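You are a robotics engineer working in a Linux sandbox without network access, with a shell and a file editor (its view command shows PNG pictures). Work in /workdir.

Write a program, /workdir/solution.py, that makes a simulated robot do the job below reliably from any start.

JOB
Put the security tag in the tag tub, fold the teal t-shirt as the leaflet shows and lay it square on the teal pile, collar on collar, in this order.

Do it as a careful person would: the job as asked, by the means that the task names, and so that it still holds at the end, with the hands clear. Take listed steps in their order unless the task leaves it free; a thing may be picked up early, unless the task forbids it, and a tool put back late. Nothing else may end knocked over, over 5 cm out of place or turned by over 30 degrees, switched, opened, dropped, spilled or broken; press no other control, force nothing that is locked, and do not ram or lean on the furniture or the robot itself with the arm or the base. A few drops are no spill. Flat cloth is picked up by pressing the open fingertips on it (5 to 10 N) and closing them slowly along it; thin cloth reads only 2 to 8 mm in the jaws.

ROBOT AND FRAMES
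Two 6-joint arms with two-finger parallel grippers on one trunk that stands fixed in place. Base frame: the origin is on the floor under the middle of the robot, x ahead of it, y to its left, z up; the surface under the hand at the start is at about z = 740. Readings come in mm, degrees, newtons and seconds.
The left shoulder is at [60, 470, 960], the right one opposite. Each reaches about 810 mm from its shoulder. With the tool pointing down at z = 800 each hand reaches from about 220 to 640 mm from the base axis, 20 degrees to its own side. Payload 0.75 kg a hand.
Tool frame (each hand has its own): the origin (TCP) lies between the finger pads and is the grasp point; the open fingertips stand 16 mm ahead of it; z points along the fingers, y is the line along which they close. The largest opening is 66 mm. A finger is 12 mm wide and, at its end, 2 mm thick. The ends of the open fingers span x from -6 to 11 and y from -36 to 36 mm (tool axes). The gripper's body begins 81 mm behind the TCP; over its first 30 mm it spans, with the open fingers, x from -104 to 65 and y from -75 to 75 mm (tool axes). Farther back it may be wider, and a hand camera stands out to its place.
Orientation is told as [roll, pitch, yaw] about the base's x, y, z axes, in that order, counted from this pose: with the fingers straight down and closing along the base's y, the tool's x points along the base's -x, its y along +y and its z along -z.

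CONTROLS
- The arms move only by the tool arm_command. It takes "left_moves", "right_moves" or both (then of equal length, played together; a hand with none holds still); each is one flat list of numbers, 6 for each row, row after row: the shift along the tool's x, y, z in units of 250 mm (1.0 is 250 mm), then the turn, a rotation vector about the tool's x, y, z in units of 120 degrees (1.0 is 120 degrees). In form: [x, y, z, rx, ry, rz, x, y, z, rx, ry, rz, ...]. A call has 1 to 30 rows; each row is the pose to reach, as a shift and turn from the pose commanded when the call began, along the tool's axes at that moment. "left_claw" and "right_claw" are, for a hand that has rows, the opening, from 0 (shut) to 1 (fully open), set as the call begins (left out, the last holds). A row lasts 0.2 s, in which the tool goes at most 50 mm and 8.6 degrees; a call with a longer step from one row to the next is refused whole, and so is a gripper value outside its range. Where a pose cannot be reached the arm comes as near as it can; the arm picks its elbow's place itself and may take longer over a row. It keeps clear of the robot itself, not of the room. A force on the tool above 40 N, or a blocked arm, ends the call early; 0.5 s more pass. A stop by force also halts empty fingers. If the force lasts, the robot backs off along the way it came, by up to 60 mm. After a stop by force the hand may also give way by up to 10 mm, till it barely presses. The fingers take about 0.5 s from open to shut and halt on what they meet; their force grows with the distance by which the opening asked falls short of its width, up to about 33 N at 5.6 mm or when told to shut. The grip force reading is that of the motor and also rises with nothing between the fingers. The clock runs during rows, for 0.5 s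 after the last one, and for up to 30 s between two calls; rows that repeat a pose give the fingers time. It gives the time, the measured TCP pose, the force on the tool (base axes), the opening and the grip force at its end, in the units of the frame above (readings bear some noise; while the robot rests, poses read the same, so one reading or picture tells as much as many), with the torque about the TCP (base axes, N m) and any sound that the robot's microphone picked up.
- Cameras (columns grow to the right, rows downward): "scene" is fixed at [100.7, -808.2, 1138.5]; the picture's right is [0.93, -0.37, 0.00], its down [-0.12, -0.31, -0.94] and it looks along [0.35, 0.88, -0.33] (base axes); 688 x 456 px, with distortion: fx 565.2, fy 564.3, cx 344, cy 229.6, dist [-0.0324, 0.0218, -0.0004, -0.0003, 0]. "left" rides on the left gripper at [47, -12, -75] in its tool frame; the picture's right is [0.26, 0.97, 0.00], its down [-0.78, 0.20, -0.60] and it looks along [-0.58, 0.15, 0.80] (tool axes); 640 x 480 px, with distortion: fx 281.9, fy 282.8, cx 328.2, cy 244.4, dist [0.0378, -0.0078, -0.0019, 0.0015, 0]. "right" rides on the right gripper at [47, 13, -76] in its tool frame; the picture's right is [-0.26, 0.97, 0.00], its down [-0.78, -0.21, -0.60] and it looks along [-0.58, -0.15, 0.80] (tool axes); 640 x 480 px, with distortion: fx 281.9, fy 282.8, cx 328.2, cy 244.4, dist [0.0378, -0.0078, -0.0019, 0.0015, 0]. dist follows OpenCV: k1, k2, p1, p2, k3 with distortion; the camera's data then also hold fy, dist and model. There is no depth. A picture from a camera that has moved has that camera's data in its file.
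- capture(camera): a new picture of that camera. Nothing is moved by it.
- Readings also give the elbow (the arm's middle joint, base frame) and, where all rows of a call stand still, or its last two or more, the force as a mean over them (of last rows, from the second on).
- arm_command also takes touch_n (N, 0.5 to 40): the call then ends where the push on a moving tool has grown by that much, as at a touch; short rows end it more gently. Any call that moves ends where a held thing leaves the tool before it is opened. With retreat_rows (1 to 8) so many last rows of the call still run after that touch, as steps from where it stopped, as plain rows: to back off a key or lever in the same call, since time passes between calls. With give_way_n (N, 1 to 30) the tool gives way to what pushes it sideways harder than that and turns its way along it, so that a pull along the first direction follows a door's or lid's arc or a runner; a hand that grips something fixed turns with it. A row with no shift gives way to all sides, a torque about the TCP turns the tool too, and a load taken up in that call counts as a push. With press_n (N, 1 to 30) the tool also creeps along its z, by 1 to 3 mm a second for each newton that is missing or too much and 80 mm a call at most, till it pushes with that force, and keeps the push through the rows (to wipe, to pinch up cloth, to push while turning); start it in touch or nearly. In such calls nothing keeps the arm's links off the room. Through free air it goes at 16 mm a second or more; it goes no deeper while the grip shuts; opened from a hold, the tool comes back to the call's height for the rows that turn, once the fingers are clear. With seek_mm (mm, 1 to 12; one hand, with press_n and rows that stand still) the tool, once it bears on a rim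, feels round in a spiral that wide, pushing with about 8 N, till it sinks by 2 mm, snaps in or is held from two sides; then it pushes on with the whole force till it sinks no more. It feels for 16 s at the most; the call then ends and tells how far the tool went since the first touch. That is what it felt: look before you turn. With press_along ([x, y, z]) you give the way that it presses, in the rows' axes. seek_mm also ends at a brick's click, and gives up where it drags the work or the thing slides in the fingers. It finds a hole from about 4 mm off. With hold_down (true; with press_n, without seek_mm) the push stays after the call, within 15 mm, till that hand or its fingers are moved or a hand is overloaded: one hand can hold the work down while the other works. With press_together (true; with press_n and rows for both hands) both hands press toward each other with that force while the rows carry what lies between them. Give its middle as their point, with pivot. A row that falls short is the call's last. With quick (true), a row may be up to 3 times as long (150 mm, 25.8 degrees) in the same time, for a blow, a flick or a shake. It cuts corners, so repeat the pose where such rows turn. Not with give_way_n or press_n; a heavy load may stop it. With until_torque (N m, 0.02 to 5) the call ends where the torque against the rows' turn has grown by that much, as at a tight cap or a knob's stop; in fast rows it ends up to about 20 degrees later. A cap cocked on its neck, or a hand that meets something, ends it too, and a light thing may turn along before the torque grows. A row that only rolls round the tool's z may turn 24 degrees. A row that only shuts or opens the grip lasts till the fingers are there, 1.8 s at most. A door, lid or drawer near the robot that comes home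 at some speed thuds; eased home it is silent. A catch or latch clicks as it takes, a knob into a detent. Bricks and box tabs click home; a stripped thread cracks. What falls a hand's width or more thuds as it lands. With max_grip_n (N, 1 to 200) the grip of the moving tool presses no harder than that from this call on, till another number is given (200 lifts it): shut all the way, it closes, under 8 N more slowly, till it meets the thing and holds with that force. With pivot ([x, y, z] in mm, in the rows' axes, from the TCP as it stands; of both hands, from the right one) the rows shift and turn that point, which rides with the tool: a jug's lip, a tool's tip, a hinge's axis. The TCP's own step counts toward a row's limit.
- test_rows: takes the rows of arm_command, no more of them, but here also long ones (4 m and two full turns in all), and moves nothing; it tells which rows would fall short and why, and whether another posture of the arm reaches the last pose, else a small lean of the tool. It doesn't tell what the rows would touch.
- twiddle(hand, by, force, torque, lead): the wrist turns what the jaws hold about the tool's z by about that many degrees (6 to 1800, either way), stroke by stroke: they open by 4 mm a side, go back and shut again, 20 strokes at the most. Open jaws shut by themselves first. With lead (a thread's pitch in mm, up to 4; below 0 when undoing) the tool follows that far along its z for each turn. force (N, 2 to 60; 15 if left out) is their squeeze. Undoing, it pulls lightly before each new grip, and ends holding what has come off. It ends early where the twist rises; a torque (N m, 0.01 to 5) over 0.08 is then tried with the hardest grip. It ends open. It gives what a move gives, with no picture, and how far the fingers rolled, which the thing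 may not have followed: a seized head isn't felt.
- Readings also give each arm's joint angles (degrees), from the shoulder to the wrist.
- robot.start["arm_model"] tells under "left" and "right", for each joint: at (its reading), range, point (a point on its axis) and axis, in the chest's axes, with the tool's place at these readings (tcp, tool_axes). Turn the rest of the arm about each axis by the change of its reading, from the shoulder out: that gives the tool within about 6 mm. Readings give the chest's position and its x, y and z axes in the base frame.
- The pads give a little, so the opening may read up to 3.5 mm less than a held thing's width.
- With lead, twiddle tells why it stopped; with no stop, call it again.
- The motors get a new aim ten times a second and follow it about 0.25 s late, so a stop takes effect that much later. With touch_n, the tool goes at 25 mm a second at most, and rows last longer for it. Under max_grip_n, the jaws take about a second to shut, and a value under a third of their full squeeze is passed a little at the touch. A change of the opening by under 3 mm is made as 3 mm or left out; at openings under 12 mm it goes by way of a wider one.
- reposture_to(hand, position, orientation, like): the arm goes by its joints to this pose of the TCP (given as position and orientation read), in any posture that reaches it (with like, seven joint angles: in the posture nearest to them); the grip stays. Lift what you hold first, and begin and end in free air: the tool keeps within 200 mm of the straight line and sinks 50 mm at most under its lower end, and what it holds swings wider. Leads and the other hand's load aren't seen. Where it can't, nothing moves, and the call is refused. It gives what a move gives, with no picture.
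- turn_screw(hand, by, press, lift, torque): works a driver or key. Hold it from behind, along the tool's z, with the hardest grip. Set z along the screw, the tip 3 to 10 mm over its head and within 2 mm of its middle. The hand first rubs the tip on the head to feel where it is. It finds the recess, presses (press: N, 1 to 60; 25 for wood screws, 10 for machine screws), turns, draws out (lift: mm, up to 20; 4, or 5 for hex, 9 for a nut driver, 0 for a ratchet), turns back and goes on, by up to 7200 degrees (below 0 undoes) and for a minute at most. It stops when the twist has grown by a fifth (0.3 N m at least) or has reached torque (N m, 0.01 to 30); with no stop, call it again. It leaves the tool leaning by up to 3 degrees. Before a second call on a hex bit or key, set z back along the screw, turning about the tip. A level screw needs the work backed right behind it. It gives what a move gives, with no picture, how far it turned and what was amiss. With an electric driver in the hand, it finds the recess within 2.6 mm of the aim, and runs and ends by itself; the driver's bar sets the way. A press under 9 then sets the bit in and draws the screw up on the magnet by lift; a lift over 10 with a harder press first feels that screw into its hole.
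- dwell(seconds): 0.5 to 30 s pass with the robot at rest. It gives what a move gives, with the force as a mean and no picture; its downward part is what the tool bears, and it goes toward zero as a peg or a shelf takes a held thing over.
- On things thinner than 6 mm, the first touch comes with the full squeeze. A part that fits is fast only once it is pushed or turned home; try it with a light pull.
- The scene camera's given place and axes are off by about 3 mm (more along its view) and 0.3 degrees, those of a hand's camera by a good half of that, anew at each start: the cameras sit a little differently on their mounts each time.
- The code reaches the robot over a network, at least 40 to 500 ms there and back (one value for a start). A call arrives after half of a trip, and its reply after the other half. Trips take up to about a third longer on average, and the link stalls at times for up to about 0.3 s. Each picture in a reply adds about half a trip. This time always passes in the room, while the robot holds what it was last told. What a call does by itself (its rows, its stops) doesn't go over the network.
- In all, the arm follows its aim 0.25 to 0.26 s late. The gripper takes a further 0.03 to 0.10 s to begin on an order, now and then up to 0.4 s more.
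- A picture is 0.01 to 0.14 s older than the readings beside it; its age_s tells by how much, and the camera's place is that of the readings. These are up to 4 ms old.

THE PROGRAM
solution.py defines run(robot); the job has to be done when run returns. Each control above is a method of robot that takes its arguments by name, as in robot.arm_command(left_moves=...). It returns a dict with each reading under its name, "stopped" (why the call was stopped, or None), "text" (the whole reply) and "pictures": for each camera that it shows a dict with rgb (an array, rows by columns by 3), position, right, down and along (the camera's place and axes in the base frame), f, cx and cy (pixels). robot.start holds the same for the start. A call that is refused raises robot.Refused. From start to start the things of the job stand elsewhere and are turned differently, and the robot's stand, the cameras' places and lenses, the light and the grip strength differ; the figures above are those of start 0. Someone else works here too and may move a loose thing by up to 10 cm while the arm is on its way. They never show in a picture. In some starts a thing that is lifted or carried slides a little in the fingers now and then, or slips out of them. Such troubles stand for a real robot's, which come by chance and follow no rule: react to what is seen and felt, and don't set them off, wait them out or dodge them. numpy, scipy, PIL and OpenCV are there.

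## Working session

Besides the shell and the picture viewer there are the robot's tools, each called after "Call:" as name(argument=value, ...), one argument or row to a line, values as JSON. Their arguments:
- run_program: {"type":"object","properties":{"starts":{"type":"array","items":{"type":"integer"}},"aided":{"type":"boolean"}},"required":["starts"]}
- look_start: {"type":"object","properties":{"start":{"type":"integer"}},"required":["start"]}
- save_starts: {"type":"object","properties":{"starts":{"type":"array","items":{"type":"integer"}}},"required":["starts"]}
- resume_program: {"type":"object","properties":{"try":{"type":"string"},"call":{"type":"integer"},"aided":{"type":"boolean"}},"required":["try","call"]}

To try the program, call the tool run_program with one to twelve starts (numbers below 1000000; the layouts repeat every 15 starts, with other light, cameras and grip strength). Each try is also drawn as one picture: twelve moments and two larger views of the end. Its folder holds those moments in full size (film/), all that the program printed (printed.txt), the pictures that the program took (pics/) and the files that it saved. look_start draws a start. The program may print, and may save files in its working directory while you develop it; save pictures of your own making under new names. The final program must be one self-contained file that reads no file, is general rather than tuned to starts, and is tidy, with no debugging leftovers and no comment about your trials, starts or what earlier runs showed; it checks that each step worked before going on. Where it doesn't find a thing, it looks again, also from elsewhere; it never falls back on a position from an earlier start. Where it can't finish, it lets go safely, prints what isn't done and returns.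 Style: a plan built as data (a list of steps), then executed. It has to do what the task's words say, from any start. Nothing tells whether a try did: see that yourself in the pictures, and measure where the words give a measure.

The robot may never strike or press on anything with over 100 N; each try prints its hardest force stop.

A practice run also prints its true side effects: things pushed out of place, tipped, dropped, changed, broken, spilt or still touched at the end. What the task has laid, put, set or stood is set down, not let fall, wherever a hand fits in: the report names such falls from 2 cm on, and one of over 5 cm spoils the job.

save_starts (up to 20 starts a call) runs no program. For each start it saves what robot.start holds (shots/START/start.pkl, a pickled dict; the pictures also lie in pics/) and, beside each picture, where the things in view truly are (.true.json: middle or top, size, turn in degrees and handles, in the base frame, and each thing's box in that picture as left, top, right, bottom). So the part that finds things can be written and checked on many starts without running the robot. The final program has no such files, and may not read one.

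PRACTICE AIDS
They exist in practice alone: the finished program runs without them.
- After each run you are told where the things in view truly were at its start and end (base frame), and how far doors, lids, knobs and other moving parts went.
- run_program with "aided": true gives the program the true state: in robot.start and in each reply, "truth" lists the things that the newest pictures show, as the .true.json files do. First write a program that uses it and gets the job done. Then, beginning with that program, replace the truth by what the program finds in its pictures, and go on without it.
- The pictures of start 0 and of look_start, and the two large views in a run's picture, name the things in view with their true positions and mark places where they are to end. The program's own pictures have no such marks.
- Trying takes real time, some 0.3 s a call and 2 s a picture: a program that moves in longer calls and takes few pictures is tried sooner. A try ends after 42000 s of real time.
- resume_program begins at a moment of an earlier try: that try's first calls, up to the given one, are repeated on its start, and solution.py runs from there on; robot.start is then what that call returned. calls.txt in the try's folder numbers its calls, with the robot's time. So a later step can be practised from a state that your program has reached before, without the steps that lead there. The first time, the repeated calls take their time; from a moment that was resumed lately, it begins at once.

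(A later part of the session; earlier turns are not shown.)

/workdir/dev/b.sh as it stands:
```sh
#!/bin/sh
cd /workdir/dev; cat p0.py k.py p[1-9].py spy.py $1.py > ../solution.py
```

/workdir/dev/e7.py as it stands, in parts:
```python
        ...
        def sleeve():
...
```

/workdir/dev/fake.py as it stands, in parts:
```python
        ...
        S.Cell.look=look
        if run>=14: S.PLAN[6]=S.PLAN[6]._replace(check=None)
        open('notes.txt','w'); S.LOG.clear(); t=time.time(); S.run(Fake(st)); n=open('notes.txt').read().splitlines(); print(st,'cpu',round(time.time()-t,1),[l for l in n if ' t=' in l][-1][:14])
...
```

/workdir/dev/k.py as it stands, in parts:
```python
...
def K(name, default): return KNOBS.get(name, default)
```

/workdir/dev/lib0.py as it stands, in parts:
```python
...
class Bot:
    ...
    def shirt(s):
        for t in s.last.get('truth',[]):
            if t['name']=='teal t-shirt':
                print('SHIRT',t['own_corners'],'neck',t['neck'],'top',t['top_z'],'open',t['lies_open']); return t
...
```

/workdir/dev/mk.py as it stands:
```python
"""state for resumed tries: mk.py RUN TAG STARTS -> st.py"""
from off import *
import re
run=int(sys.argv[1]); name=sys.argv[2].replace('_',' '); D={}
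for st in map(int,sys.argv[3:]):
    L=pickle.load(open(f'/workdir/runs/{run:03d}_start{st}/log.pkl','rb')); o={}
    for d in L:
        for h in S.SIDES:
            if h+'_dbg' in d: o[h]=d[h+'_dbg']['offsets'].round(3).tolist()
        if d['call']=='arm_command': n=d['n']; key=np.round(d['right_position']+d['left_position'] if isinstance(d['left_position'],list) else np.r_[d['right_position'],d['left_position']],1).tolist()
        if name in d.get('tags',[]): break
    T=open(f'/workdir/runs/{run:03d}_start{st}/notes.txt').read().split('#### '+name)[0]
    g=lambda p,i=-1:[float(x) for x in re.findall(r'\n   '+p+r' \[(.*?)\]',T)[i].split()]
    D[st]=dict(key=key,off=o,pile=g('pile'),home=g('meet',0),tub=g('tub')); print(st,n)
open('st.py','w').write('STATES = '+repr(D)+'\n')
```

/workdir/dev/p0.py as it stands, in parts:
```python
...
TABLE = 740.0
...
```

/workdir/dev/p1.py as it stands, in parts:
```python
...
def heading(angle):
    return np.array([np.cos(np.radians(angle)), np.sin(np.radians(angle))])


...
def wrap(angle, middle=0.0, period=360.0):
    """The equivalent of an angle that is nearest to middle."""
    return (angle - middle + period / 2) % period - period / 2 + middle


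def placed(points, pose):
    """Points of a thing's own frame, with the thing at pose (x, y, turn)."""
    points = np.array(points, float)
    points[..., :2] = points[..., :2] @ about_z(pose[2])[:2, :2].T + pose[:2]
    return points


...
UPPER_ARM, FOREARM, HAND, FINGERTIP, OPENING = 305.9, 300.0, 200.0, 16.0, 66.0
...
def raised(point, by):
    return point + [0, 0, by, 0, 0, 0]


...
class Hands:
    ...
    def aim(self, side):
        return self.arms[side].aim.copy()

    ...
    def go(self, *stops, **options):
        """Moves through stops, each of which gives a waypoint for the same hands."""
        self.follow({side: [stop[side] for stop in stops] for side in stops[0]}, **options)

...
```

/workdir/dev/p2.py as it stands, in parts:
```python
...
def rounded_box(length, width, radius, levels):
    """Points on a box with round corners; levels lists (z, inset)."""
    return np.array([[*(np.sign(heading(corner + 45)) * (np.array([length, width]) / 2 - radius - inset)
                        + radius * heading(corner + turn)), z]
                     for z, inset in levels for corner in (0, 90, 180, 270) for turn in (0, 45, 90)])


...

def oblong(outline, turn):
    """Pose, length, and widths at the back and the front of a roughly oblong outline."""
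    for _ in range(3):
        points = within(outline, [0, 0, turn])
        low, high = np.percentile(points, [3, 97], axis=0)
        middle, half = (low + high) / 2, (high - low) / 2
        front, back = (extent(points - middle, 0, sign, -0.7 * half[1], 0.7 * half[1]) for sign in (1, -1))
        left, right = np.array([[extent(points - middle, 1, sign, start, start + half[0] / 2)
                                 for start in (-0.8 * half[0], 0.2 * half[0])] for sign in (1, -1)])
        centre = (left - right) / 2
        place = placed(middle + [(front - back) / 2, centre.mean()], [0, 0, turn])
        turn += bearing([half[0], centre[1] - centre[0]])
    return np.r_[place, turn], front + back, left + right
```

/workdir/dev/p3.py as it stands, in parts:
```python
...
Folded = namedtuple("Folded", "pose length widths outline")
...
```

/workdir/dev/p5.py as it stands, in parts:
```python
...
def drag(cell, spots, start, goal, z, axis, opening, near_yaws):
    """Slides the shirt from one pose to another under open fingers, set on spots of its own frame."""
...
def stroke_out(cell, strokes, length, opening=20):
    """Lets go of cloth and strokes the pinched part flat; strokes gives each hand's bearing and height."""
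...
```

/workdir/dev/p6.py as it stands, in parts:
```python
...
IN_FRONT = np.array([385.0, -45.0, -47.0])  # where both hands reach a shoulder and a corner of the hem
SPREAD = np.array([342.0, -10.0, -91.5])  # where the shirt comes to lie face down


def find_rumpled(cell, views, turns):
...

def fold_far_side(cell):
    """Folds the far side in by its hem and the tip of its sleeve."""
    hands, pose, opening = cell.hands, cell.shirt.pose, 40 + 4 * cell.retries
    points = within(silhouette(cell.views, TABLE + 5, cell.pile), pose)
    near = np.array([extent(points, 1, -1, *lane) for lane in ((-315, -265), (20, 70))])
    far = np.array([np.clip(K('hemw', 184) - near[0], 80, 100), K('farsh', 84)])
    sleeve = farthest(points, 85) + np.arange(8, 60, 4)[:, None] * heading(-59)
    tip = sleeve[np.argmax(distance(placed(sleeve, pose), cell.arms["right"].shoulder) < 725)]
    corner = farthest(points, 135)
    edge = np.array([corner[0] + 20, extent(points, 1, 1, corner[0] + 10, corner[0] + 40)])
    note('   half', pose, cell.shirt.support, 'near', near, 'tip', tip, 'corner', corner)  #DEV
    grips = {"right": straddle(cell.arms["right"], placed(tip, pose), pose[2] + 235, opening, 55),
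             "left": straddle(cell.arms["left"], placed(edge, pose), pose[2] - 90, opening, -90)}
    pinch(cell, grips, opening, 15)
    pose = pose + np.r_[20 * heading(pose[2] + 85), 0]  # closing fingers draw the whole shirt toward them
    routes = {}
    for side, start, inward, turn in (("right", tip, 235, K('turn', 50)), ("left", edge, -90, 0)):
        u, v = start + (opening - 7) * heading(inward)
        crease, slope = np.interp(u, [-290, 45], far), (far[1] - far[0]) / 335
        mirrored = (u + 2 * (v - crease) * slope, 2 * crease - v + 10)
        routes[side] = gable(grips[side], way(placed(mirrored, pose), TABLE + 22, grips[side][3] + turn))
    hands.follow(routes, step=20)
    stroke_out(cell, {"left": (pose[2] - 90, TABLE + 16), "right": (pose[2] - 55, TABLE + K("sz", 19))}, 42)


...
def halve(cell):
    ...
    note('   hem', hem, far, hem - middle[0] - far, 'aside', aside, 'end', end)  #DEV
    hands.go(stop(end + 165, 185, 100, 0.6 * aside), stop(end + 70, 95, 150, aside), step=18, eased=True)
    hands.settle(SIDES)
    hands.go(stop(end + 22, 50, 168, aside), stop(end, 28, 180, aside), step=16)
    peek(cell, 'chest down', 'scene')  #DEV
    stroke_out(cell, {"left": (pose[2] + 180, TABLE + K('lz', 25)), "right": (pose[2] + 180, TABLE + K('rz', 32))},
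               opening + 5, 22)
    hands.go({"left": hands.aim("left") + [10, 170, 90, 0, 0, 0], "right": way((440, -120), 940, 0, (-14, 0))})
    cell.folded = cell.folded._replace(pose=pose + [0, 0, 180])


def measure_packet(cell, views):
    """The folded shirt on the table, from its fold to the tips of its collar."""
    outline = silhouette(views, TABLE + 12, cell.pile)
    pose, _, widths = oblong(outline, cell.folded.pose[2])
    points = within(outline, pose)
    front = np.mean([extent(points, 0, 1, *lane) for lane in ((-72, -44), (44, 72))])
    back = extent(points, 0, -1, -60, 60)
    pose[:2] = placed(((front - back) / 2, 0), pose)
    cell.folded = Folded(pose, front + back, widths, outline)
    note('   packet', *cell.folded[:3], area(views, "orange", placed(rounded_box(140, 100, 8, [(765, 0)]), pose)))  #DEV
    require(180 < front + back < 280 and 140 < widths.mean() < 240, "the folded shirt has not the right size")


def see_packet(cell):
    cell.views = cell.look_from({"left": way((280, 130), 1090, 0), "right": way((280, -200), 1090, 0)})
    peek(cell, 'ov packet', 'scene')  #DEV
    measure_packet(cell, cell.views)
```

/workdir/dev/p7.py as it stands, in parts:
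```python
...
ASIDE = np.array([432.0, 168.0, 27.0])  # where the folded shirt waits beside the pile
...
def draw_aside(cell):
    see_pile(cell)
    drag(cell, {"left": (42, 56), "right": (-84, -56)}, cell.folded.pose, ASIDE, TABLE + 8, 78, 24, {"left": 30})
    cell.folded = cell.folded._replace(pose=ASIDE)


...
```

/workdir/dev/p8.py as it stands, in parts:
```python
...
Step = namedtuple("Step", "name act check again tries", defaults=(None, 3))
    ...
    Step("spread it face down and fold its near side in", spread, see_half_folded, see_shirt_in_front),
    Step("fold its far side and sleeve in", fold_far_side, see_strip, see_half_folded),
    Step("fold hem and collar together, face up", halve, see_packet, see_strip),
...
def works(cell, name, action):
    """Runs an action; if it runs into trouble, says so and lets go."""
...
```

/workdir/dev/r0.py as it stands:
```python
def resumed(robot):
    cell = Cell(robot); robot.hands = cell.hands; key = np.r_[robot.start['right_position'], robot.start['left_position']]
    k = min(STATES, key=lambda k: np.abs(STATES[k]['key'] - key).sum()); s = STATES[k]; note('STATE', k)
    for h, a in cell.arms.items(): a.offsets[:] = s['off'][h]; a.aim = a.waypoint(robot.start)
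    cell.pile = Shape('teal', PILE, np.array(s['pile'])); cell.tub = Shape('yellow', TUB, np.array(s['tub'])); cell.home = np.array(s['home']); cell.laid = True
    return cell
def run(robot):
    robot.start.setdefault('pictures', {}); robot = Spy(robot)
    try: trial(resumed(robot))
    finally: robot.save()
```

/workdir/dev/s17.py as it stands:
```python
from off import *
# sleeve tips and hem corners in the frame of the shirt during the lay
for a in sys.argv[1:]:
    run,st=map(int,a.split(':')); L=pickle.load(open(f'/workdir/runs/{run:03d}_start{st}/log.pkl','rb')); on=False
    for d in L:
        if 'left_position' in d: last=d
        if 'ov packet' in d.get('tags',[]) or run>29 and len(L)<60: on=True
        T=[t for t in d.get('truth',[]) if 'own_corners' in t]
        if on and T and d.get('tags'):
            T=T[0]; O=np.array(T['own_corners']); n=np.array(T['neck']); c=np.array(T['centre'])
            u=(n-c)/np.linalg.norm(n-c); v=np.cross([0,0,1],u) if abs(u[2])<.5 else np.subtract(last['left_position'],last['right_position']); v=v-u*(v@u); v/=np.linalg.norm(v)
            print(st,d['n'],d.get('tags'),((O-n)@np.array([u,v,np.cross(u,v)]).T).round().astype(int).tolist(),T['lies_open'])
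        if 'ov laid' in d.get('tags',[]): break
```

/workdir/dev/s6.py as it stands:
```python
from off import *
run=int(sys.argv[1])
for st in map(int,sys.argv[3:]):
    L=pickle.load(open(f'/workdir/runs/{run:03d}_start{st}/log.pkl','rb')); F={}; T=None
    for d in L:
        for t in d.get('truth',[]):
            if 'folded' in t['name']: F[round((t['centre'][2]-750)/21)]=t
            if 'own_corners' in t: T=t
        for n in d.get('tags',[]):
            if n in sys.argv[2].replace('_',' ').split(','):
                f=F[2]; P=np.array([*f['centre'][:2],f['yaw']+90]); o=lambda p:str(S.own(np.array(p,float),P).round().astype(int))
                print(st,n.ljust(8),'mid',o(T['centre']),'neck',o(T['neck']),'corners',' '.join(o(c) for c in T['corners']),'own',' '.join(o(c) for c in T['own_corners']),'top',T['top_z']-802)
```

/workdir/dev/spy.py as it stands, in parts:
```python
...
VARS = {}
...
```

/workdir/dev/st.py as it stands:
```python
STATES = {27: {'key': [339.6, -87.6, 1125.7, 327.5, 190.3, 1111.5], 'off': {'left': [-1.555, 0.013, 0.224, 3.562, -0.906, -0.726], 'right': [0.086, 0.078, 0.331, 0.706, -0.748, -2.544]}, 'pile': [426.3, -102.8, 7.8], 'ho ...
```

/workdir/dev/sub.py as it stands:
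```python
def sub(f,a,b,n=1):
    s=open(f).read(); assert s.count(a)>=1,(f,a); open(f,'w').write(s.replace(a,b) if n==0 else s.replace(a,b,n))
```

```bash
cd /workdir/dev; python3 mk.py 29 ov_met 27 25 22; cat > r12.py <<'E'
def trial(cell):
    cell.laid = False
    cell.folded = Folded(ASIDE, 229, 0, placed(rounded_box(229, 189, 8, [(750, 0)]), ASIDE)[:, :2])
    for f in (see_both, lay_on_pile, see_shirt_on_pile): works(cell, 'a', f)
E
cat > rb.sh <<'E'
#!/bin/sh
cd /workdir/dev; (cat st.py r0.py $1.py; echo "KNOBS.update($2)") > e15.py; ./b.sh e15
E
chmod +x rb.sh
for k in "inset=30" "inset=46" "inset=46,lean0=(20,25),lean1=(27,20)" "inset=52,lean0=(22,27),lean1=(29,22)"; do echo "KNOBS.update($k)" > e14.py; ./b.sh e14; echo $k; python3 fake.py 15 7 2>&1 | tail -12 | grep -v "call [1-7][0-9] "; done; echo > e14.py
```

```text
27 111
25 134
22 119
inset=30
pat it square: the shirt is not in view
Done.
7 cpu 12.8 124 t=274.6 w=
inset=46
  call 91 GAP 3 ['blob', 'knob'] [ 315.   75. 1010.]
  call 92 GAP 2 ['blob', 'knob'] [327.  63. 886.]
  call 93 GAP 5 ['blob', 'knob'] [349.  77. 871.]
  call 94 GAP 5 ['blob', 'knob'] [349.  77. 868.]
  call 95 GAP 5 ['blob', 'knob'] [349.  77. 868.]
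  call 96 GAP 4 ['blob', 'knob'] [349.  76. 900.]
  call 97 GAP 2 ['blob', 'knob'] [ 429.  118. 1169.]
  call 101 GAP 6 ['blob', 'knob'] [ 414. -180.  962.]
pat it square: the shirt is not in view
Done.
7 cpu 12.4 124 t=274.8 w=
inset=46,lean0=(20,25),lean1=(27,20)
  call 91 GAP 6 ['blob', 'knob'] [ 330.   74. 1024.]
  call 92 GAP 6 ['blob', 'knob'] [322.  71. 892.]
  call 93 GAP 8 ['blob', 'knob'] [324.  70. 871.]
  call 94 GAP 8 ['blob', 'knob'] [324.  70. 868.]
  call 95 GAP 8 ['blob', 'knob'] [324.  70. 868.]
  call 97 GAP 7 ['blob', 'knob'] [ 424.  127. 1174.]
pat it square: the shirt is not in view
Done.
7 cpu 12.4 124 t=274.8 w=
inset=52,lean0=(22,27),lean1=(29,22)
  call 91 GAP 4 ['blob', 'knob'] [ 331.   73. 1026.]
  call 92 GAP 5 ['blob', 'knob'] [323.  70. 894.]
  call 93 GAP 7 ['blob', 'knob'] [325.  69. 874.]
  call 96 GAP 7 ['blob', 'knob'] [323.  69. 901.]
  call 97 GAP 4 ['blob', 'knob'] [ 425.  126. 1176.]
pat it square: the shirt is not in view
Done.
7 cpu 12.0 124 t=275.0 w=
```

```bash
cd /workdir/dev; ./rb.sh r12 "inset=47,lean0=(23,28),lean1=(29,22)"
```

```text
(no output)
```

Call:
resume_program(
  try="029_start27",
  call=111,
  aided=true,
)

```text
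start 27: the program ran to its end; ended at 292 s after 18 calls; force stops 0; side effects: wj pile was pushed out of place; picture: runs/031_start27/film.png
truly, at the start (base frame, mm): security tag middle [410.0, 323.0, 751.0], turned 26.0 degrees; tag tub top [264.0, -344.0, 744.0], turned -95.0 degrees; teal t-shirt middle [431.0, 1.0, 744.0], its own corners (two of the hem, then the upper outer ends) [[221.0, 162.0, 745.0], [522.0, 23.0, 747.0], [551.0, -254.0, 743.0], [469.0, 242.0, 741.0]], the middle of its top edge [596.0, 8.0, 742.0], 75% lying open; tag tub middle [264.0, -344.0, 760.0], turned -95.0 degrees; folded teal t-shirt middle [482.0, -482.0, 792.0], turned -73.0 degrees; folded teal t-shirt middle [486.0, -475.0, 771.0], turned -72.0 degrees; folded teal t-shirt middle [483.0, -481.0, 750.0], turned -75.0 degrees; folding leaflet middle [805.0, -153.0, 873.0], turned -90.0 degrees
truly, at the end (base frame, mm): security tag middle [260.0, -347.0, 755.0], turned 43.0 degrees; tag tub top [264.0, -344.0, 744.0], turned -95.0 degrees; teal t-shirt middle [428.0, -104.0, 815.0], its own corners (two of the hem, then the upper outer ends) [[491.0, -55.0, 809.0], [503.0, -133.0, 813.0], [494.0, -107.0, 803.0], [485.0, -113.0, 825.0]], the middle of its top edge [542.0, -76.0, 801.0], 32% lying open; folded teal t-shirt middle [429.0, -102.0, 792.0], turned -82.0 degrees; folded teal t-shirt middle [433.0, -96.0, 771.0], turned -80.0 degrees; folded teal t-shirt middle [429.0, -100.0, 750.0], turned -82.0 degrees
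```

Call:
resume_program(
  try="029_start25",
  call=134,
  aided=true,
)

```text
start 25: the program ran to its end; ended at 296 s after 18 calls; force stops 0; side effects: wj pile was pushed out of place; picture: runs/032_start25/film.png
truly, at the start (base frame, mm): security tag middle [419.0, 319.0, 751.0], turned -7.0 degrees; tag tub top [305.0, -334.0, 744.0], turned -117.0 degrees; teal t-shirt middle [434.0, -29.0, 744.0], its own corners (two of the hem, then the upper outer ends) [[224.0, 129.0, 746.0], [526.0, -6.0, 747.0], [557.0, -283.0, 743.0], [470.0, 212.0, 741.0]], the middle of its top edge [600.0, -20.0, 742.0], 75% lying open; tag tub middle [305.0, -334.0, 760.0], turned -117.0 degrees
truly, at the end (base frame, mm): security tag middle [301.0, -333.0, 755.0], turned 17.0 degrees; teal t-shirt middle [439.0, -103.0, 816.0], its own corners (two of the hem, then the upper outer ends) [[471.0, -49.0, 814.0], [516.0, -84.0, 809.0], [498.0, -59.0, 806.0], [494.0, -100.0, 820.0]], the middle of its top edge [525.0, -28.0, 804.0], 30% lying open; folded teal t-shirt middle [444.0, -99.0, 792.0], turned -55.0 degrees; folded teal t-shirt middle [445.0, -100.0, 771.0], turned -52.0 degrees; folded teal t-shirt middle [443.0, -106.0, 750.0], turned -55.0 degrees; tag tub middle [305.0, -334.0, 760.0], turned -117.0 degrees
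```

```bash
cd /workdir/dev; ./rb.sh r12 "fold=66"
```

```text
(no output)
```

Call:
resume_program(
  try="029_start27",
  call=111,
  aided=true,
)

```text
start 27: the program ran to its end; ended at 295 s after 18 calls; force stops 0; side effects: wj pile was pushed out of place; picture: runs/033_start27/film.png
truly, at the start (base frame, mm): security tag middle [410.0, 323.0, 751.0], turned 26.0 degrees; tag tub top [264.0, -344.0, 744.0], turned -95.0 degrees; teal t-shirt middle [431.0, 1.0, 744.0], its own corners (two of the hem, then the upper outer ends) [[221.0, 162.0, 745.0], [522.0, 23.0, 747.0], [551.0, -254.0, 743.0], [469.0, 242.0, 741.0]], the middle of its top edge [596.0, 8.0, 742.0], 75% lying open; tag tub middle [264.0, -344.0, 760.0], turned -95.0 degrees; folded teal t-shirt middle [482.0, -482.0, 792.0], turned -73.0 degrees; folded teal t-shirt middle [486.0, -475.0, 771.0], turned -72.0 degrees; folded teal t-shirt middle [483.0, -481.0, 750.0], turned -75.0 degrees; folding leaflet middle [805.0, -153.0, 873.0], turned -90.0 degrees
truly, at the end (base frame, mm): security tag middle [260.0, -347.0, 755.0], turned 43.0 degrees; tag tub top [264.0, -344.0, 744.0], turned -95.0 degrees; teal t-shirt middle [429.0, -110.0, 814.0], its own corners (two of the hem, then the upper outer ends) [[484.0, -71.0, 814.0], [512.0, -141.0, 811.0], [513.0, -119.0, 803.0], [476.0, -133.0, 822.0]], the middle of its top edge [539.0, -80.0, 803.0], 31% lying open; folded teal t-shirt middle [429.0, -103.0, 792.0], turned -82.0 degrees; folded teal t-shirt middle [433.0, -95.0, 771.0], turned -80.0 degrees; folded teal t-shirt middle [429.0, -99.0, 750.0], turned -83.0 degrees
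```

Call:
resume_program(
  try="029_start25",
  call=134,
  aided=true,
)

```text
start 25: the program ran to its end; ended at 296 s after 18 calls; force stops 0; side effects: wj pile was pushed out of place; picture: runs/034_start25/film.png
truly, at the start (base frame, mm): security tag middle [419.0, 319.0, 751.0], turned -7.0 degrees; tag tub top [305.0, -334.0, 744.0], turned -117.0 degrees; teal t-shirt middle [434.0, -29.0, 744.0], its own corners (two of the hem, then the upper outer ends) [[224.0, 129.0, 746.0], [526.0, -6.0, 747.0], [557.0, -283.0, 743.0], [470.0, 212.0, 741.0]], the middle of its top edge [600.0, -20.0, 742.0], 75% lying open; tag tub middle [305.0, -334.0, 760.0], turned -117.0 degrees
truly, at the end (base frame, mm): security tag middle [301.0, -333.0, 755.0], turned 17.0 degrees; teal t-shirt middle [439.0, -106.0, 815.0], its own corners (two of the hem, then the upper outer ends) [[474.0, -45.0, 811.0], [520.0, -97.0, 809.0], [503.0, -68.0, 804.0], [494.0, -108.0, 819.0]], the middle of its top edge [537.0, -43.0, 804.0], 30% lying open; folded teal t-shirt middle [445.0, -99.0, 792.0], turned -56.0 degrees; folded teal t-shirt middle [446.0, -99.0, 771.0], turned -54.0 degrees; folded teal t-shirt middle [444.0, -105.0, 750.0], turned -56.0 degrees; tag tub middle [305.0, -334.0, 760.0], turned -117.0 degrees
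```

```bash
cd /workdir/dev; python3 s16.py ov_laid 4 31:27 32:25 33:27 34:25; python3 s17.py 31:27 32:25 33:27 34:25 | grep -E "over|laid"; for s in 0 1 3 5 6 7 8 10 11 12 13 14; do python3 s17.py 19:$s | grep "ov met" | tr '\n' ' '; python3 s6.py 19 ov_laid $s | head -1; done
```

```text
27 ov laid [-96 -97] [ 117 -109] [ 93 108] [-111   89] neck [116.  10.] W 217 top 33.0 pile [ 429 -102    8] low [0. 2. 0.]
25 ov laid [-113  -80] [ 104 -108] [ 90 102] [-111   90] neck [107.  12.] W 210 top 34.0 pile [444 -99  35] low [-5. -5.  0.]
27 ov laid [-89 -96] [ 111 -117] [ 94 104] [-107   91] neck [112.   7.] W 220 top 37.0 pile [ 429 -103    8] low [ 1.  4. -1.]
25 ov laid [-114  -80] [  96 -112] [98 95] [-109   92] neck [108.  -5.] W 207 top 33.0 pile [445 -99  34] low [-4. -4.  0.]
27 13 ['over pile'] [[-33, 24, -11], [-33, -29, -27], [-51, -16, -32], [-68, -32, -1]] 0.1
27 18 ['ov laid'] [[-45, 33, 3], [-53, -46, 6], [-54, -19, -4], [-67, -22, 16]] 0.32
25 13 ['over pile'] [[-36, 16, -5], [-13, -23, -24], [-30, -7, -32], [-75, -40, 6]] 0.1
25 18 ['ov laid'] [[-55, 20, 4], [-44, -36, 0], [-41, -6, -2], [-72, -34, 9]] 0.3
27 13 ['over pile'] [[-43, 23, -14], [-35, -32, -36], [-52, -24, -33], [-80, -35, 3]] 0.11
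27 18 ['ov laid'] [[-52, 23, 6], [-43, -52, 4], [-35, -31, -3], [-76, -35, 12]] 0.31
25 13 ['over pile'] [[-48, 32, -15], [-33, -26, -23], [-52, -8, -33], [-78, -34, 8]] 0.1
25 18 ['ov laid'] [[-54, 32, 2], [-44, -36, 1], [-42, -3, -4], [-72, -31, 8]] 0.3
0 121 ['ov met'] [[-59, 33, 0], [-46, -17, 2], [-83, -66, -1], [-97, -25, 23]] 0.27 0 ov laid  mid [-8  1] neck [113   4] corners [117 -87] [ 96 105] [-115   84] [-98 -87] own [55 39] [ 60 -24] [ 35 -65] [ 29 -22] top 36.0
1 122 ['ov met'] [[-76, 27, -1], [-53, -46, -2], [-96, -83, 14], [-99, 63, -2]] 0.29 1 ov laid  mid [-5  0] neck [116   6] corners [108 -82] [ 96 107] [-112   87] [-100  -91] own [46 25] [ 68 -48] [ 50 -57] [32 57] top 35.0
3 114 ['ov met'] [[-55, 18, -1], [-52, -31, 0], [-96, -50, -3], [-108, -35, 18]] 0.28 3 ov laid  mid [-10  -5] neck [112 -11] corners [103 -98] [103  88] [-109   83] [-113  -89] own [49 12] [ 52 -43] [ 33 -52] [ 21 -36] top 36.0
5 114 ['ov met'] [[-51, 26, 2], [-42, -37, 5], [-76, 27, 3], [-123, -50, 6]] 0.27 5 ov laid  mid [-7 -6] neck [111 -11] corners [  76 -121] [100  85] [-109   80] [-114  -83] own [71 30] [ 64 -66] [61 -2] [ 65 -40] top 34.0
6 121 ['ov met'] [[-63, 28, 1], [-54, -32, 7], [-85, -46, -1], [-92, -31, 20]] 0.29 6 ov laid  mid [ 0 -2] neck [119  -9] corners [115 -99] [108  98] [-107   88] [-103  -84] own [62 40] [ 65 -40] [ 48 -55] [79 -9] top 35.0
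7 118 ['ov met'] [[-56, 33, 3], [-42, -20, 4], [-77, -30, 2], [-96, -37, 12]] 0.28 7 ov laid  mid [-1  1] neck [114 -29] corners [  99 -116] [106 106] [-104   87] [-108  -79] own [46 12] [ 71 -44] [ 44 -33] [81 17] top 34.0
8 114 ['ov met'] [[-53, 23, 3], [-46, -28, 5], [-91, -46, -2], [-91, -31, 17]] 0.28 8 ov laid  mid [-4  1] neck [116  -2] corners [116 -89] [112  84] [-113   80] [-109  -80] own [59 20] [ 73 -31] [ 35 -41] [ 69 -15] top 36.0
10 137 ['ov met'] [[-47, 33, -3], [-27, -30, -1], [-62, -1, -6], [-88, -38, 5]] 0.26 10 ov laid  mid [-8 -5] neck [100  -4] corners [  97 -106] [91 93] [-105   88] [-103  -90] own [54 13] [ 77 -40] [ 46 -18] [ 22 -44] top 37.0
11 122 ['ov met'] [[-37, 29, 3], [-29, -28, 1], [-75, -29, -4], [-87, -34, 8]] 0.27 11 ov laid  mid [-11   4] neck [101  -2] corners [102 -87] [ 85 112] [-116   95] [-108  -89] own [55 38] [ 69 -14] [ 35 -30] [55 -9] top 34.0
12 122 ['ov met'] [[-65, 34, 1], [-39, -39, 4], [-95, 45, -1], [-86, -32, 3]] 0.29 12 ov laid  mid [-6 -2] neck [112   6] corners [ 106 -116] [ 91 101] [-114   92] [-105  -98] own [44 33] [ 70 -50] [75 -6] [65 -8] top 31.0
13 122 ['ov met'] [[-69, 9, 6], [-51, -45, 3], [-78, -78, 4], [-106, -30, 6]] 0.28 13 ov laid  mid [-10  -3] neck [108   1] corners [106 -92] [ 93 100] [-114   79] [-110  -91] own [54 15] [ 66 -47] [ 54 -77] [ 59 -25] top 32.0
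14 123 ['ov met'] [[-60, 38, 4], [-34, -31, 4], [-101, 25, -6], [-107, -31, 1]] 0.29 14 ov laid  mid [-9  2] neck [108 -18] corners [101 -99] [105  97] [-112   87] [-114  -84] own [57 40] [ 70 -57] [26 10] [ 67 -19] top 33.0
```

```bash
cd /workdir/dev; PYTHONPATH=. python3 - <<'E'
from sub import sub
sub('p6.py','''def fold_far_side(cell):
    """Folds the far side in by its hem and the tip of its sleeve."""
''','''def askew(cell):
    """How far the collar lies nearer to the robot, or farther from it, than it should."""
    return abs(placed((100, 0), cell.shirt.pose)[0] - placed((100, 0), STRAIGHT)[0])


def straighten(cell):
    if askew(cell) > K('askew', 12):
        drag(cell, {"right": (-20, 130), "left": (-280, 130)}, cell.shirt.pose, STRAIGHT, TABLE + 3, 0, OPENING, {})


def fold_far_side(cell):
    """Folds the far side in by its hem and the tip of its sleeve, and that tip back again."""
''')
sub('p6.py','''# where the shirt comes to lie face down
''','''# where the shirt comes to lie face down
STRAIGHT = np.array([330.0, -8.0, -90.5])  # where it lies best for folding
''')
sub('p6.py','''    stroke_out(cell, {"left": (pose[2] - 90, TABLE + 16), "right": (pose[2] - 55, TABLE + K("sz", 19))}, 42)
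''','''    back = np.r_[K('back', 95) * heading(pose[2] + K('bdir', 90)), 3, K('bturn', -20), 0, 0]
    hands.go({"right": raised(hands.aim("right") + back / 2, 22)}, {"right": hands.aim("right") + back}, step=20)
    stroke_out(cell, {"left": (pose[2] - 90, TABLE + 16), "right": (pose[2] + 90, TABLE + K("sz", 24))}, 42)
''')
sub('p6.py','''    cell.folded = cell.folded._replace(pose=pose + [0, 0, 180])
''','')
sub('p6.py','''def measure_packet(cell, views):''','''def measure_packet(cell, views, turn):''')
sub('p6.py','''oblong(outline, cell.folded.pose[2])''','''oblong(outline, turn)''')
sub('p6.py','''measure_packet(cell, cell.views)''','''measure_packet(cell, cell.views, wrap(cell.folded.pose[2], 60, 180))''')
sub('p7.py','''    measure_packet(cell, views)
    pose =''','''    measure_packet(cell, views, cell.folded.pose[2])
    pose =''')
sub('p7.py','''    measure_packet(cell, views)
''','''    measure_packet(cell, views, cell.folded.pose[2])
''')
sub('p7.py','''    drag(cell, {"left": (42, 56), "right": (-84, -56)}, cell.folded.pose, ASIDE, TABLE + 8, 78, 24, {"left": 30})
''','''    spots = {"left": (42, np.clip(cell.folded.pose[0] - 270, 30, 56)), "right": (-84, -56)}  # clear of the trunk
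    drag(cell, spots, cell.folded.pose, ASIDE, TABLE + 8, 78, 24, {"left": 30})
''')
sub('p8.py','''    Step("fold its far side''','''    Step("set it straight", straighten, see_half_folded, tries=1),
    Step("fold its far side''')
E
# simpler: the wrap can live in measure_packet itself
PYTHONPATH=. python3 - <<'E'
from sub import sub
sub('p6.py','''def measure_packet(cell, views, turn):''','''def measure_packet(cell, views):''')
sub('p6.py','''    pose, _, widths = oblong(outline, turn)''','''    pose, _, widths = oblong(outline, wrap(cell.folded.pose[2], 60, 180))''')
sub('p6.py','''measure_packet(cell, cell.views, wrap(cell.folded.pose[2], 60, 180))''','''measure_packet(cell, cell.views)''')
sub('p7.py','''measure_packet(cell, views, cell.folded.pose[2])''','''measure_packet(cell, views)''',0)
E
echo "KNOBS.update(askew=-1)" > e14.py; ./b.sh e14; sed -i 's/S.PLAN\[6\]/S.PLAN[7]/g' fake.py; python3 fake.py 15 7 2>&1 | tail -12
cat > e14.py <<'E'
for k in (2, 9, 12, 10, 7, 3): VARS[k] = dict(back=105)
for k in (0, 5, 11, 13, 14, 4): VARS[k] = dict(back=80)
for k in (9, 12, 5, 11): VARS[k]['askew'] = 3
E
./b.sh e14
```

```text
  call 28 GAP 2 ['blob', 'blob'] [376.  -9. 844.]
  call 29 GAP 6 ['blob', 'blob'] [375.  -8. 944.]
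  call 30 GAP 2 ['blob', 'blob'] [ 401.  293. 1123.]
  call 36 LONG 
  call 70 BODY left [180. -37. 833.] [279. -71. 747.]
  call 71 BODY left [180. -37. 829.] [279. -71. 743.]
  call 72 BODY left [180. -37. 829.] [279. -71. 743.]
pat it square: the shirt is not in view
Done.
7 cpu 12.9 133 t=288.4 w=
```

Call:
run_program(
  starts=[27,25,22,24,17,15,26,28,29,33,35,34],
  aided=true,
)

```text
start 27: the program ran to its end; ended at 362 s after 173 calls; force stops 0; side effects: none; picture: runs/035_start27/film.png
truly, at the start (base frame, mm): security tag middle [410.0, 323.0, 751.0], turned 26.0 degrees; tag tub top [264.0, -344.0, 744.0], turned -95.0 degrees; teal t-shirt middle [431.0, 1.0, 744.0], its own corners (two of the hem, then the upper outer ends) [[221.0, 162.0, 745.0], [522.0, 23.0, 747.0], [551.0, -254.0, 743.0], [469.0, 242.0, 741.0]], the middle of its top edge [596.0, 8.0, 742.0], 75% lying open; tag tub middle [264.0, -344.0, 760.0], turned -95.0 degrees; folded teal t-shirt middle [482.0, -482.0, 792.0], turned -73.0 degrees; folded teal t-shirt middle [486.0, -475.0, 771.0], turned -72.0 degrees; folded teal t-shirt middle [483.0, -481.0, 750.0], turned -75.0 degrees; folding leaflet middle [805.0, -153.0, 873.0], turned -90.0 degrees
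truly, at the end (base frame, mm): security tag middle [259.0, -346.0, 755.0], turned 42.0 degrees; tag tub top [264.0, -344.0, 744.0], turned -95.0 degrees; teal t-shirt middle [466.0, -488.0, 814.0], its own corners (two of the hem, then the upper outer ends) [[524.0, -437.0, 810.0], [557.0, -544.0, 810.0], [556.0, -559.0, 821.0], [514.0, -483.0, 809.0]], the middle of its top edge [576.0, -442.0, 801.0], 32% lying open; folded teal t-shirt middle [468.0, -488.0, 792.0], turned -76.0 degrees; folded teal t-shirt middle [472.0, -482.0, 771.0], turned -74.0 degrees; folded teal t-shirt middle [469.0, -480.0, 750.0], turned -77.0 degrees; tag tub middle [264.0, -344.0, 760.0], turned -95.0 degrees
Done.

start 25: the program ran to its end; ended at 345 s after 179 calls; force stops 0; side effects: none; picture: runs/035_start25/film.png
truly, at the start (base frame, mm): security tag middle [419.0, 319.0, 751.0], turned -7.0 degrees; tag tub top [305.0, -334.0, 744.0], turned -117.0 degrees; teal t-shirt middle [434.0, -29.0, 744.0], its own corners (two of the hem, then the upper outer ends) [[224.0, 129.0, 746.0], [526.0, -6.0, 747.0], [557.0, -283.0, 743.0], [470.0, 212.0, 741.0]], the middle of its top edge [600.0, -20.0, 742.0], 75% lying open; tag tub middle [305.0, -334.0, 760.0], turned -117.0 degrees
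truly, at the end (base frame, mm): security tag middle [299.0, -333.0, 755.0], turned 17.0 degrees; teal t-shirt middle [524.0, -466.0, 816.0], its own corners (two of the hem, then the upper outer ends) [[594.0, -453.0, 810.0], [582.0, -515.0, 813.0], [543.0, -545.0, 814.0], [591.0, -492.0, 809.0]], the middle of its top edge [638.0, -484.0, 804.0], 29% lying open; folded teal t-shirt middle [530.0, -467.0, 792.0], turned -99.0 degrees; folded teal t-shirt middle [534.0, -472.0, 771.0], turned -98.0 degrees; folded teal t-shirt middle [530.0, -472.0, 750.0], turned -99.0 degrees; tag tub middle [305.0, -334.0, 760.0], turned -117.0 degrees
Done.

start 22: the program ran to its end; ended at 325 s after 182 calls; force stops 0; side effects: none; picture: runs/035_start22/film.png
truly, at the start (base frame, mm): security tag middle [335.0, 352.0, 751.0], turned 105.0 degrees; tag tub top [326.0, -330.0, 744.0], turned -89.0 degrees; teal t-shirt middle [489.0, 132.0, 744.0], its own corners (two of the hem, then the upper outer ends) [[277.0, 289.0, 746.0], [581.0, 155.0, 747.0], [613.0, -121.0, 742.0], [524.0, 374.0, 741.0]], the middle of its top edge [654.0, 142.0, 742.0], 75% lying open; tag tub middle [326.0, -330.0, 760.0], turned -89.0 degrees; folded teal t-shirt middle [558.0, -319.0, 792.0], turned -107.0 degrees
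truly, at the end (base frame, mm): security tag middle [325.0, -334.0, 755.0], turned 137.0 degrees; tag tub top [325.0, -330.0, 744.0], turned -89.0 degrees; teal t-shirt middle [562.0, -318.0, 816.0], its own corners (two of the hem, then the upper outer ends) [[610.0, -320.0, 819.0], [592.0, -395.0, 819.0], [623.0, -415.0, 804.0], [587.0, -347.0, 809.0]], the middle of its top edge [683.0, -335.0, 799.0], 31% lying open; folded teal t-shirt middle [564.0, -315.0, 792.0], turned -105.0 degrees; folded teal t-shirt middle [569.0, -319.0, 771.0], turned -104.0 degrees; folded teal t-shirt middle [566.0, -315.0, 750.0], turned -102.0 degrees; tag tub middle [325.0, -330.0, 760.0], turned -89.0 degrees
Done.

start 24: the program ran to its end; ended at 315 s after 166 calls; force stops 0; side effects: none; picture: runs/035_start24/film.png
truly, at the start (base frame, mm): security tag middle [346.0, 301.0, 751.0], turned -79.0 degrees; tag tub top [260.0, -351.0, 744.0], turned -85.0 degrees; teal t-shirt middle [431.0, 35.0, 744.0], its own corners (two of the hem, then the upper outer ends) [[229.0, 204.0, 746.0], [524.0, 52.0, 747.0], [540.0, -226.0, 743.0], [481.0, 274.0, 741.0]], the middle of its top edge [597.0, 34.0, 742.0], 75% lying open; folded teal t-shirt middle [468.0, -371.0, 792.0], turned -71.0 degrees; folded teal t-shirt middle [472.0, -365.0, 771.0], turned -70.0 degrees; tag tub middle [260.0, -351.0, 760.0], turned -85.0 degrees; folded teal t-shirt middle [469.0, -371.0, 750.0], turned -73.0 degrees; folding leaflet middle [708.0, 44.0, 873.0], turned -89.0 degrees
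truly, at the end (base frame, mm): security tag middle [253.0, -348.0, 755.0], turned -42.0 degrees; tag tub top [260.0, -351.0, 744.0], turned -85.0 degrees; teal t-shirt middle [450.0, -380.0, 814.0], its own corners (two of the hem, then the upper outer ends) [[506.0, -343.0, 812.0], [530.0, -409.0, 811.0], [552.0, -428.0, 814.0], [488.0, -385.0, 810.0]], the middle of its top edge [553.0, -326.0, 804.0], 31% lying open; folded teal t-shirt middle [459.0, -377.0, 792.0], turned -76.0 degrees; folded teal t-shirt middle [462.0, -371.0, 771.0], turned -73.0 degrees; folded teal t-shirt middle [458.0, -371.0, 750.0], turned -75.0 degrees; tag tub middle [260.0, -351.0, 760.0], turned -85.0 degrees; folding leaflet middle [708.0, 44.0, 873.0], turned -89.0 degrees
Done.

start 17: the program ran to its end; ended at 309 s after 179 calls; force stops 0; side effects: none; picture: runs/035_start17/film.png
truly, at the start (base frame, mm): security tag middle [474.0, 412.0, 751.0], turned 11.0 degrees; tag tub top [327.0, -330.0, 744.0], turned -95.0 degrees; teal t-shirt middle [499.0, 60.0, 744.0], its own corners (two of the hem, then the upper outer ends) [[305.0, 239.0, 746.0], [592.0, 73.0, 747.0], [595.0, -205.0, 742.0], [559.0, 296.0, 741.0]], the middle of its top edge [664.0, 52.0, 742.0], 75% lying open; tag tub middle [327.0, -330.0, 760.0], turned -95.0 degrees; folded teal t-shirt middle [515.0, -421.0, 792.0], turned -88.0 degrees; folded teal t-shirt middle [522.0, -413.0, 771.0], turned -87.0 degrees
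truly, at the end (base frame, mm): security tag middle [321.0, -331.0, 755.0], turned 41.0 degrees; tag tub top [327.0, -330.0, 744.0], turned -95.0 degrees; teal t-shirt middle [508.0, -418.0, 816.0], its own corners (two of the hem, then the upper outer ends) [[572.0, -382.0, 819.0], [580.0, -469.0, 813.0], [583.0, -499.0, 815.0], [524.0, -442.0, 825.0]], the middle of its top edge [627.0, -392.0, 803.0], 29% lying open; folded teal t-shirt middle [515.0, -421.0, 792.0], turned -90.0 degrees; folded teal t-shirt middle [523.0, -421.0, 771.0], turned -89.0 degrees; folded teal t-shirt middle [521.0, -423.0, 750.0], turned -91.0 degrees; tag tub middle [327.0, -330.0, 760.0], turned -95.0 degrees
Done.

start 15: the program ran to its end; ended at 315 s after 161 calls; force stops 0; side effects: none; picture: runs/035_start15/film.png
truly, at the start (base frame, mm): security tag middle [411.0, 321.0, 751.0], turned -129.0 degrees; tag tub top [371.0, -289.0, 744.0], turned -61.0 degrees; teal t-shirt middle [501.0, 142.0, 744.0], its own corners (two of the hem, then the upper outer ends) [[294.0, 305.0, 745.0], [593.0, 162.0, 747.0], [618.0, -115.0, 743.0], [543.0, 382.0, 741.0]], the middle of its top edge [666.0, 147.0, 742.0], 75% lying open; tag tub middle [371.0, -289.0, 760.0], turned -61.0 degrees; folded teal t-shirt middle [610.0, -310.0, 792.0], turned -62.0 degrees; folded teal t-shirt middle [612.0, -308.0, 771.0], turned -61.0 degrees; folded teal t-shirt middle [611.0, -316.0, 750.0], turned -64.0 degrees
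truly, at the end (base frame, mm): security tag middle [375.0, -289.0, 755.0], turned 164.0 degrees; teal t-shirt middle [611.0, -311.0, 816.0], its own corners (two of the hem, then the upper outer ends) [[654.0, -248.0, 815.0], [683.0, -300.0, 810.0], [687.0, -343.0, 815.0], [660.0, -328.0, 830.0]], the middle of its top edge [714.0, -262.0, 804.0], 29% lying open; folded teal t-shirt middle [614.0, -309.0, 792.0], turned -65.0 degrees; folded teal t-shirt middle [617.0, -311.0, 771.0], turned -63.0 degrees; folded teal t-shirt middle [614.0, -313.0, 750.0], turned -65.0 degrees; tag tub middle [371.0, -289.0, 760.0], turned -61.0 degrees
Done.

start 26: the program ran to its end; ended at 289 s after 171 calls; force stops 0; side effects: none; picture: runs/035_start26/film.png
truly, at the start (base frame, mm): security tag middle [233.0, 430.0, 751.0], turned 63.0 degrees; tag tub top [236.0, -293.0, 744.0], turned -90.0 degrees; teal t-shirt middle [433.0, 118.0, 744.0], its own corners (two of the hem, then the upper outer ends) [[203.0, 247.0, 744.0], [521.0, 152.0, 747.0], [585.0, -119.0, 743.0], [439.0, 362.0, 741.0]], the middle of its top edge [596.0, 147.0, 742.0], 75% lying open; tag tub middle [236.0, -293.0, 760.0], turned -90.0 degrees; folded teal t-shirt middle [433.0, -312.0, 792.0], turned -90.0 degrees; folded teal t-shirt middle [441.0, -307.0, 771.0], turned -89.0 degrees; folded teal t-shirt middle [433.0, -315.0, 750.0], turned -92.0 degrees
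truly, at the end (base frame, mm): security tag middle [237.0, -291.0, 755.0], turned -129.0 degrees; tag tub top [236.0, -293.0, 744.0], turned -90.0 degrees; teal t-shirt middle [425.0, -308.0, 815.0], its own corners (two of the hem, then the upper outer ends) [[479.0, -275.0, 817.0], [497.0, -364.0, 807.0], [477.0, -365.0, 822.0], [484.0, -336.0, 825.0]], the middle of its top edge [548.0, -312.0, 802.0], 30% lying open; folded teal t-shirt middle [431.0, -314.0, 792.0], turned -93.0 degrees; folded teal t-shirt middle [436.0, -313.0, 771.0], turned -92.0 degrees; folded teal t-shirt middle [432.0, -315.0, 750.0], turned -93.0 degrees; tag tub middle [236.0, -293.0, 760.0], turned -90.0 degrees
Done.

start 28: the program ran to its end; ended at 283 s after 172 calls; force stops 0; side effects: none; picture: runs/035_start28/film.png
truly, at the start (base frame, mm): security tag middle [369.0, 287.0, 751.0], turned -70.0 degrees; teal t-shirt middle [419.0, 25.0, 744.0], its own corners (two of the hem, then the upper outer ends) [[209.0, 185.0, 746.0], [510.0, 47.0, 747.0], [539.0, -230.0, 743.0], [457.0, 266.0, 741.0]], the middle of its top edge [584.0, 33.0, 742.0], 76% lying open; folded teal t-shirt middle [460.0, -386.0, 792.0], turned -95.0 degrees; folded teal t-shirt middle [465.0, -384.0, 771.0], turned -94.0 degrees; folded teal t-shirt middle [459.0, -392.0, 750.0], turned -97.0 degrees; tag tub middle [227.0, -449.0, 760.0], turned -94.0 degrees; folding leaflet middle [766.0, 49.0, 873.0], turned -94.0 degrees
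truly, at the end (base frame, mm): security tag middle [220.0, -452.0, 755.0], turned 42.0 degrees; tag tub top [227.0, -449.0, 744.0], turned -94.0 degrees; teal t-shirt middle [463.0, -396.0, 816.0], its own corners (two of the hem, then the upper outer ends) [[531.0, -374.0, 815.0], [521.0, -442.0, 815.0], [489.0, -492.0, 808.0], [533.0, -404.0, 808.0]], the middle of its top edge [570.0, -419.0, 804.0], 29% lying open; folded teal t-shirt middle [465.0, -392.0, 792.0], turned -98.0 degrees; folded teal t-shirt middle [469.0, -397.0, 771.0], turned -97.0 degrees; folded teal t-shirt middle [467.0, -398.0, 750.0], turned -98.0 degrees; tag tub middle [227.0, -449.0, 760.0], turned -94.0 degrees
Done.

start 29: the program ran to its end; ended at 362 s after 175 calls; force stops 0; side effects: none; picture: runs/035_start29/film.png
truly, at the start (base frame, mm): security tag middle [354.0, 405.0, 751.0], turned -120.0 degrees; tag tub top [256.0, -289.0, 744.0], turned -67.0 degrees; teal t-shirt middle [443.0, 178.0, 744.0], its own corners (two of the hem, then the upper outer ends) [[223.0, 324.0, 746.0], [533.0, 205.0, 747.0], [580.0, -69.0, 743.0], [465.0, 421.0, 741.0]], the middle of its top edge [608.0, 196.0, 742.0], 75% lying open; tag tub middle [256.0, -289.0, 760.0], turned -67.0 degrees; folded teal t-shirt middle [476.0, -328.0, 792.0], turned -98.0 degrees; folded teal t-shirt middle [482.0, -329.0, 771.0], turned -96.0 degrees; folded teal t-shirt middle [475.0, -337.0, 750.0], turned -99.0 degrees; folding leaflet middle [742.0, 157.0, 873.0], turned -97.0 degrees
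truly, at the end (base frame, mm): security tag middle [250.0, -290.0, 755.0], turned -21.0 degrees; teal t-shirt middle [470.0, -331.0, 815.0], its own corners (two of the hem, then the upper outer ends) [[533.0, -330.0, 817.0], [535.0, -388.0, 812.0], [517.0, -417.0, 817.0], [514.0, -355.0, 824.0]], the middle of its top edge [585.0, -345.0, 803.0], 30% lying open; folded teal t-shirt middle [471.0, -331.0, 792.0], turned -101.0 degrees; folded teal t-shirt middle [477.0, -336.0, 771.0], turned -99.0 degrees; folded teal t-shirt middle [473.0, -337.0, 750.0], turned -100.0 degrees; tag tub middle [256.0, -289.0, 760.0], turned -67.0 degrees; folding leaflet middle [742.0, 157.0, 873.0], turned -97.0 degrees
Done.

start 33: the program ran to its end; ended at 312 s after 181 calls; force stops 0; side effects: none; picture: runs/035_start33/film.png
truly, at the start (base frame, mm): security tag middle [327.0, 425.0, 751.0], turned 36.0 degrees; tag tub top [269.0, -329.0, 744.0], turned -92.0 degrees; teal t-shirt middle [442.0, 114.0, 744.0], its own corners (two of the hem, then the upper outer ends) [[229.0, 269.0, 746.0], [533.0, 138.0, 747.0], [569.0, -137.0, 743.0], [474.0, 356.0, 741.0]], the middle of its top edge [607.0, 126.0, 742.0], 75% lying open; tag tub middle [269.0, -329.0, 760.0], turned -92.0 degrees
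truly, at the end (base frame, mm): security tag middle [263.0, -330.0, 755.0], turned 48.0 degrees; tag tub top [269.0, -329.0, 744.0], turned -92.0 degrees; teal t-shirt middle [506.0, -338.0, 815.0], its own corners (two of the hem, then the upper outer ends) [[558.0, -288.0, 811.0], [605.0, -370.0, 810.0], [589.0, -386.0, 814.0], [564.0, -324.0, 811.0]], the middle of its top edge [610.0, -297.0, 804.0], 31% lying open; folded teal t-shirt middle [506.0, -335.0, 792.0], turned -70.0 degrees; folded teal t-shirt middle [509.0, -333.0, 771.0], turned -68.0 degrees; folded teal t-shirt middle [505.0, -334.0, 750.0], turned -70.0 degrees; tag tub middle [269.0, -329.0, 760.0], turned -92.0 degrees
Done.

start 35: the program ran to its end; ended at 299 s after 172 calls; force stops 0; side effects: none; picture: runs/035_start35/film.png
truly, at the start (base frame, mm): security tag middle [388.0, 349.0, 751.0], turned -172.0 degrees; tag tub top [242.0, -412.0, 744.0], turned -84.0 degrees; teal t-shirt middle [414.0, 80.0, 744.0], its own corners (two of the hem, then the upper outer ends) [[212.0, 250.0, 746.0], [506.0, 97.0, 747.0], [522.0, -181.0, 743.0], [463.0, 318.0, 741.0]], the middle of its top edge [579.0, 79.0, 742.0], 75% lying open; folded teal t-shirt middle [447.0, -402.0, 792.0], turned -76.0 degrees; folded teal t-shirt middle [452.0, -393.0, 771.0], turned -75.0 degrees; tag tub middle [242.0, -412.0, 760.0], turned -84.0 degrees; folded teal t-shirt middle [449.0, -399.0, 750.0], turned -77.0 degrees; folding leaflet middle [738.0, -92.0, 873.0], turned -89.0 degrees
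truly, at the end (base frame, mm): security tag middle [241.0, -414.0, 755.0], turned 133.0 degrees; tag tub top [242.0, -412.0, 744.0], turned -84.0 degrees; teal t-shirt middle [442.0, -409.0, 814.0], its own corners (two of the hem, then the upper outer ends) [[491.0, -349.0, 811.0], [521.0, -454.0, 809.0], [504.0, -482.0, 812.0], [486.0, -407.0, 807.0]], the middle of its top edge [557.0, -370.0, 800.0], 32% lying open; folded teal t-shirt middle [444.0, -408.0, 792.0], turned -77.0 degrees; folded teal t-shirt middle [448.0, -400.0, 771.0], turned -76.0 degrees; folded teal t-shirt middle [445.0, -400.0, 750.0], turned -79.0 degrees; tag tub middle [242.0, -412.0, 760.0], turned -84.0 degrees
Done.

start 34: the program ran to its end; ended at 304 s after 174 calls; force stops 0; side effects: none; picture: runs/035_start34/film.png
truly, at the start (base frame, mm): security tag middle [333.0, 396.0, 751.0], turned -28.0 degrees; tag tub top [350.0, -366.0, 744.0], turned -90.0 degrees; teal t-shirt middle [464.0, 99.0, 744.0], its own corners (two of the hem, then the upper outer ends) [[240.0, 238.0, 746.0], [554.0, 129.0, 747.0], [609.0, -143.0, 743.0], [479.0, 343.0, 741.0]], the middle of its top edge [628.0, 122.0, 742.0], 75% lying open; tag tub middle [350.0, -366.0, 760.0], turned -90.0 degrees; folded teal t-shirt middle [555.0, -357.0, 792.0], turned -73.0 degrees; folded teal t-shirt middle [560.0, -351.0, 771.0], turned -72.0 degrees; folded teal t-shirt middle [557.0, -356.0, 750.0], turned -74.0 degrees
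truly, at the end (base frame, mm): security tag middle [347.0, -369.0, 755.0], turned 44.0 degrees; tag tub top [350.0, -366.0, 744.0], turned -90.0 degrees; teal t-shirt middle [555.0, -357.0, 814.0], its own corners (two of the hem, then the upper outer ends) [[617.0, -288.0, 812.0], [635.0, -395.0, 819.0], [621.0, -399.0, 821.0], [624.0, -371.0, 825.0]], the middle of its top edge [664.0, -319.0, 802.0], 30% lying open; folded teal t-shirt middle [557.0, -358.0, 792.0], turned -76.0 degrees; folded teal t-shirt middle [561.0, -351.0, 771.0], turned -74.0 degrees; folded teal t-shirt middle [557.0, -352.0, 750.0], turned -76.0 degrees; tag tub middle [350.0, -366.0, 760.0], turned -90.0 degrees
Done.
```

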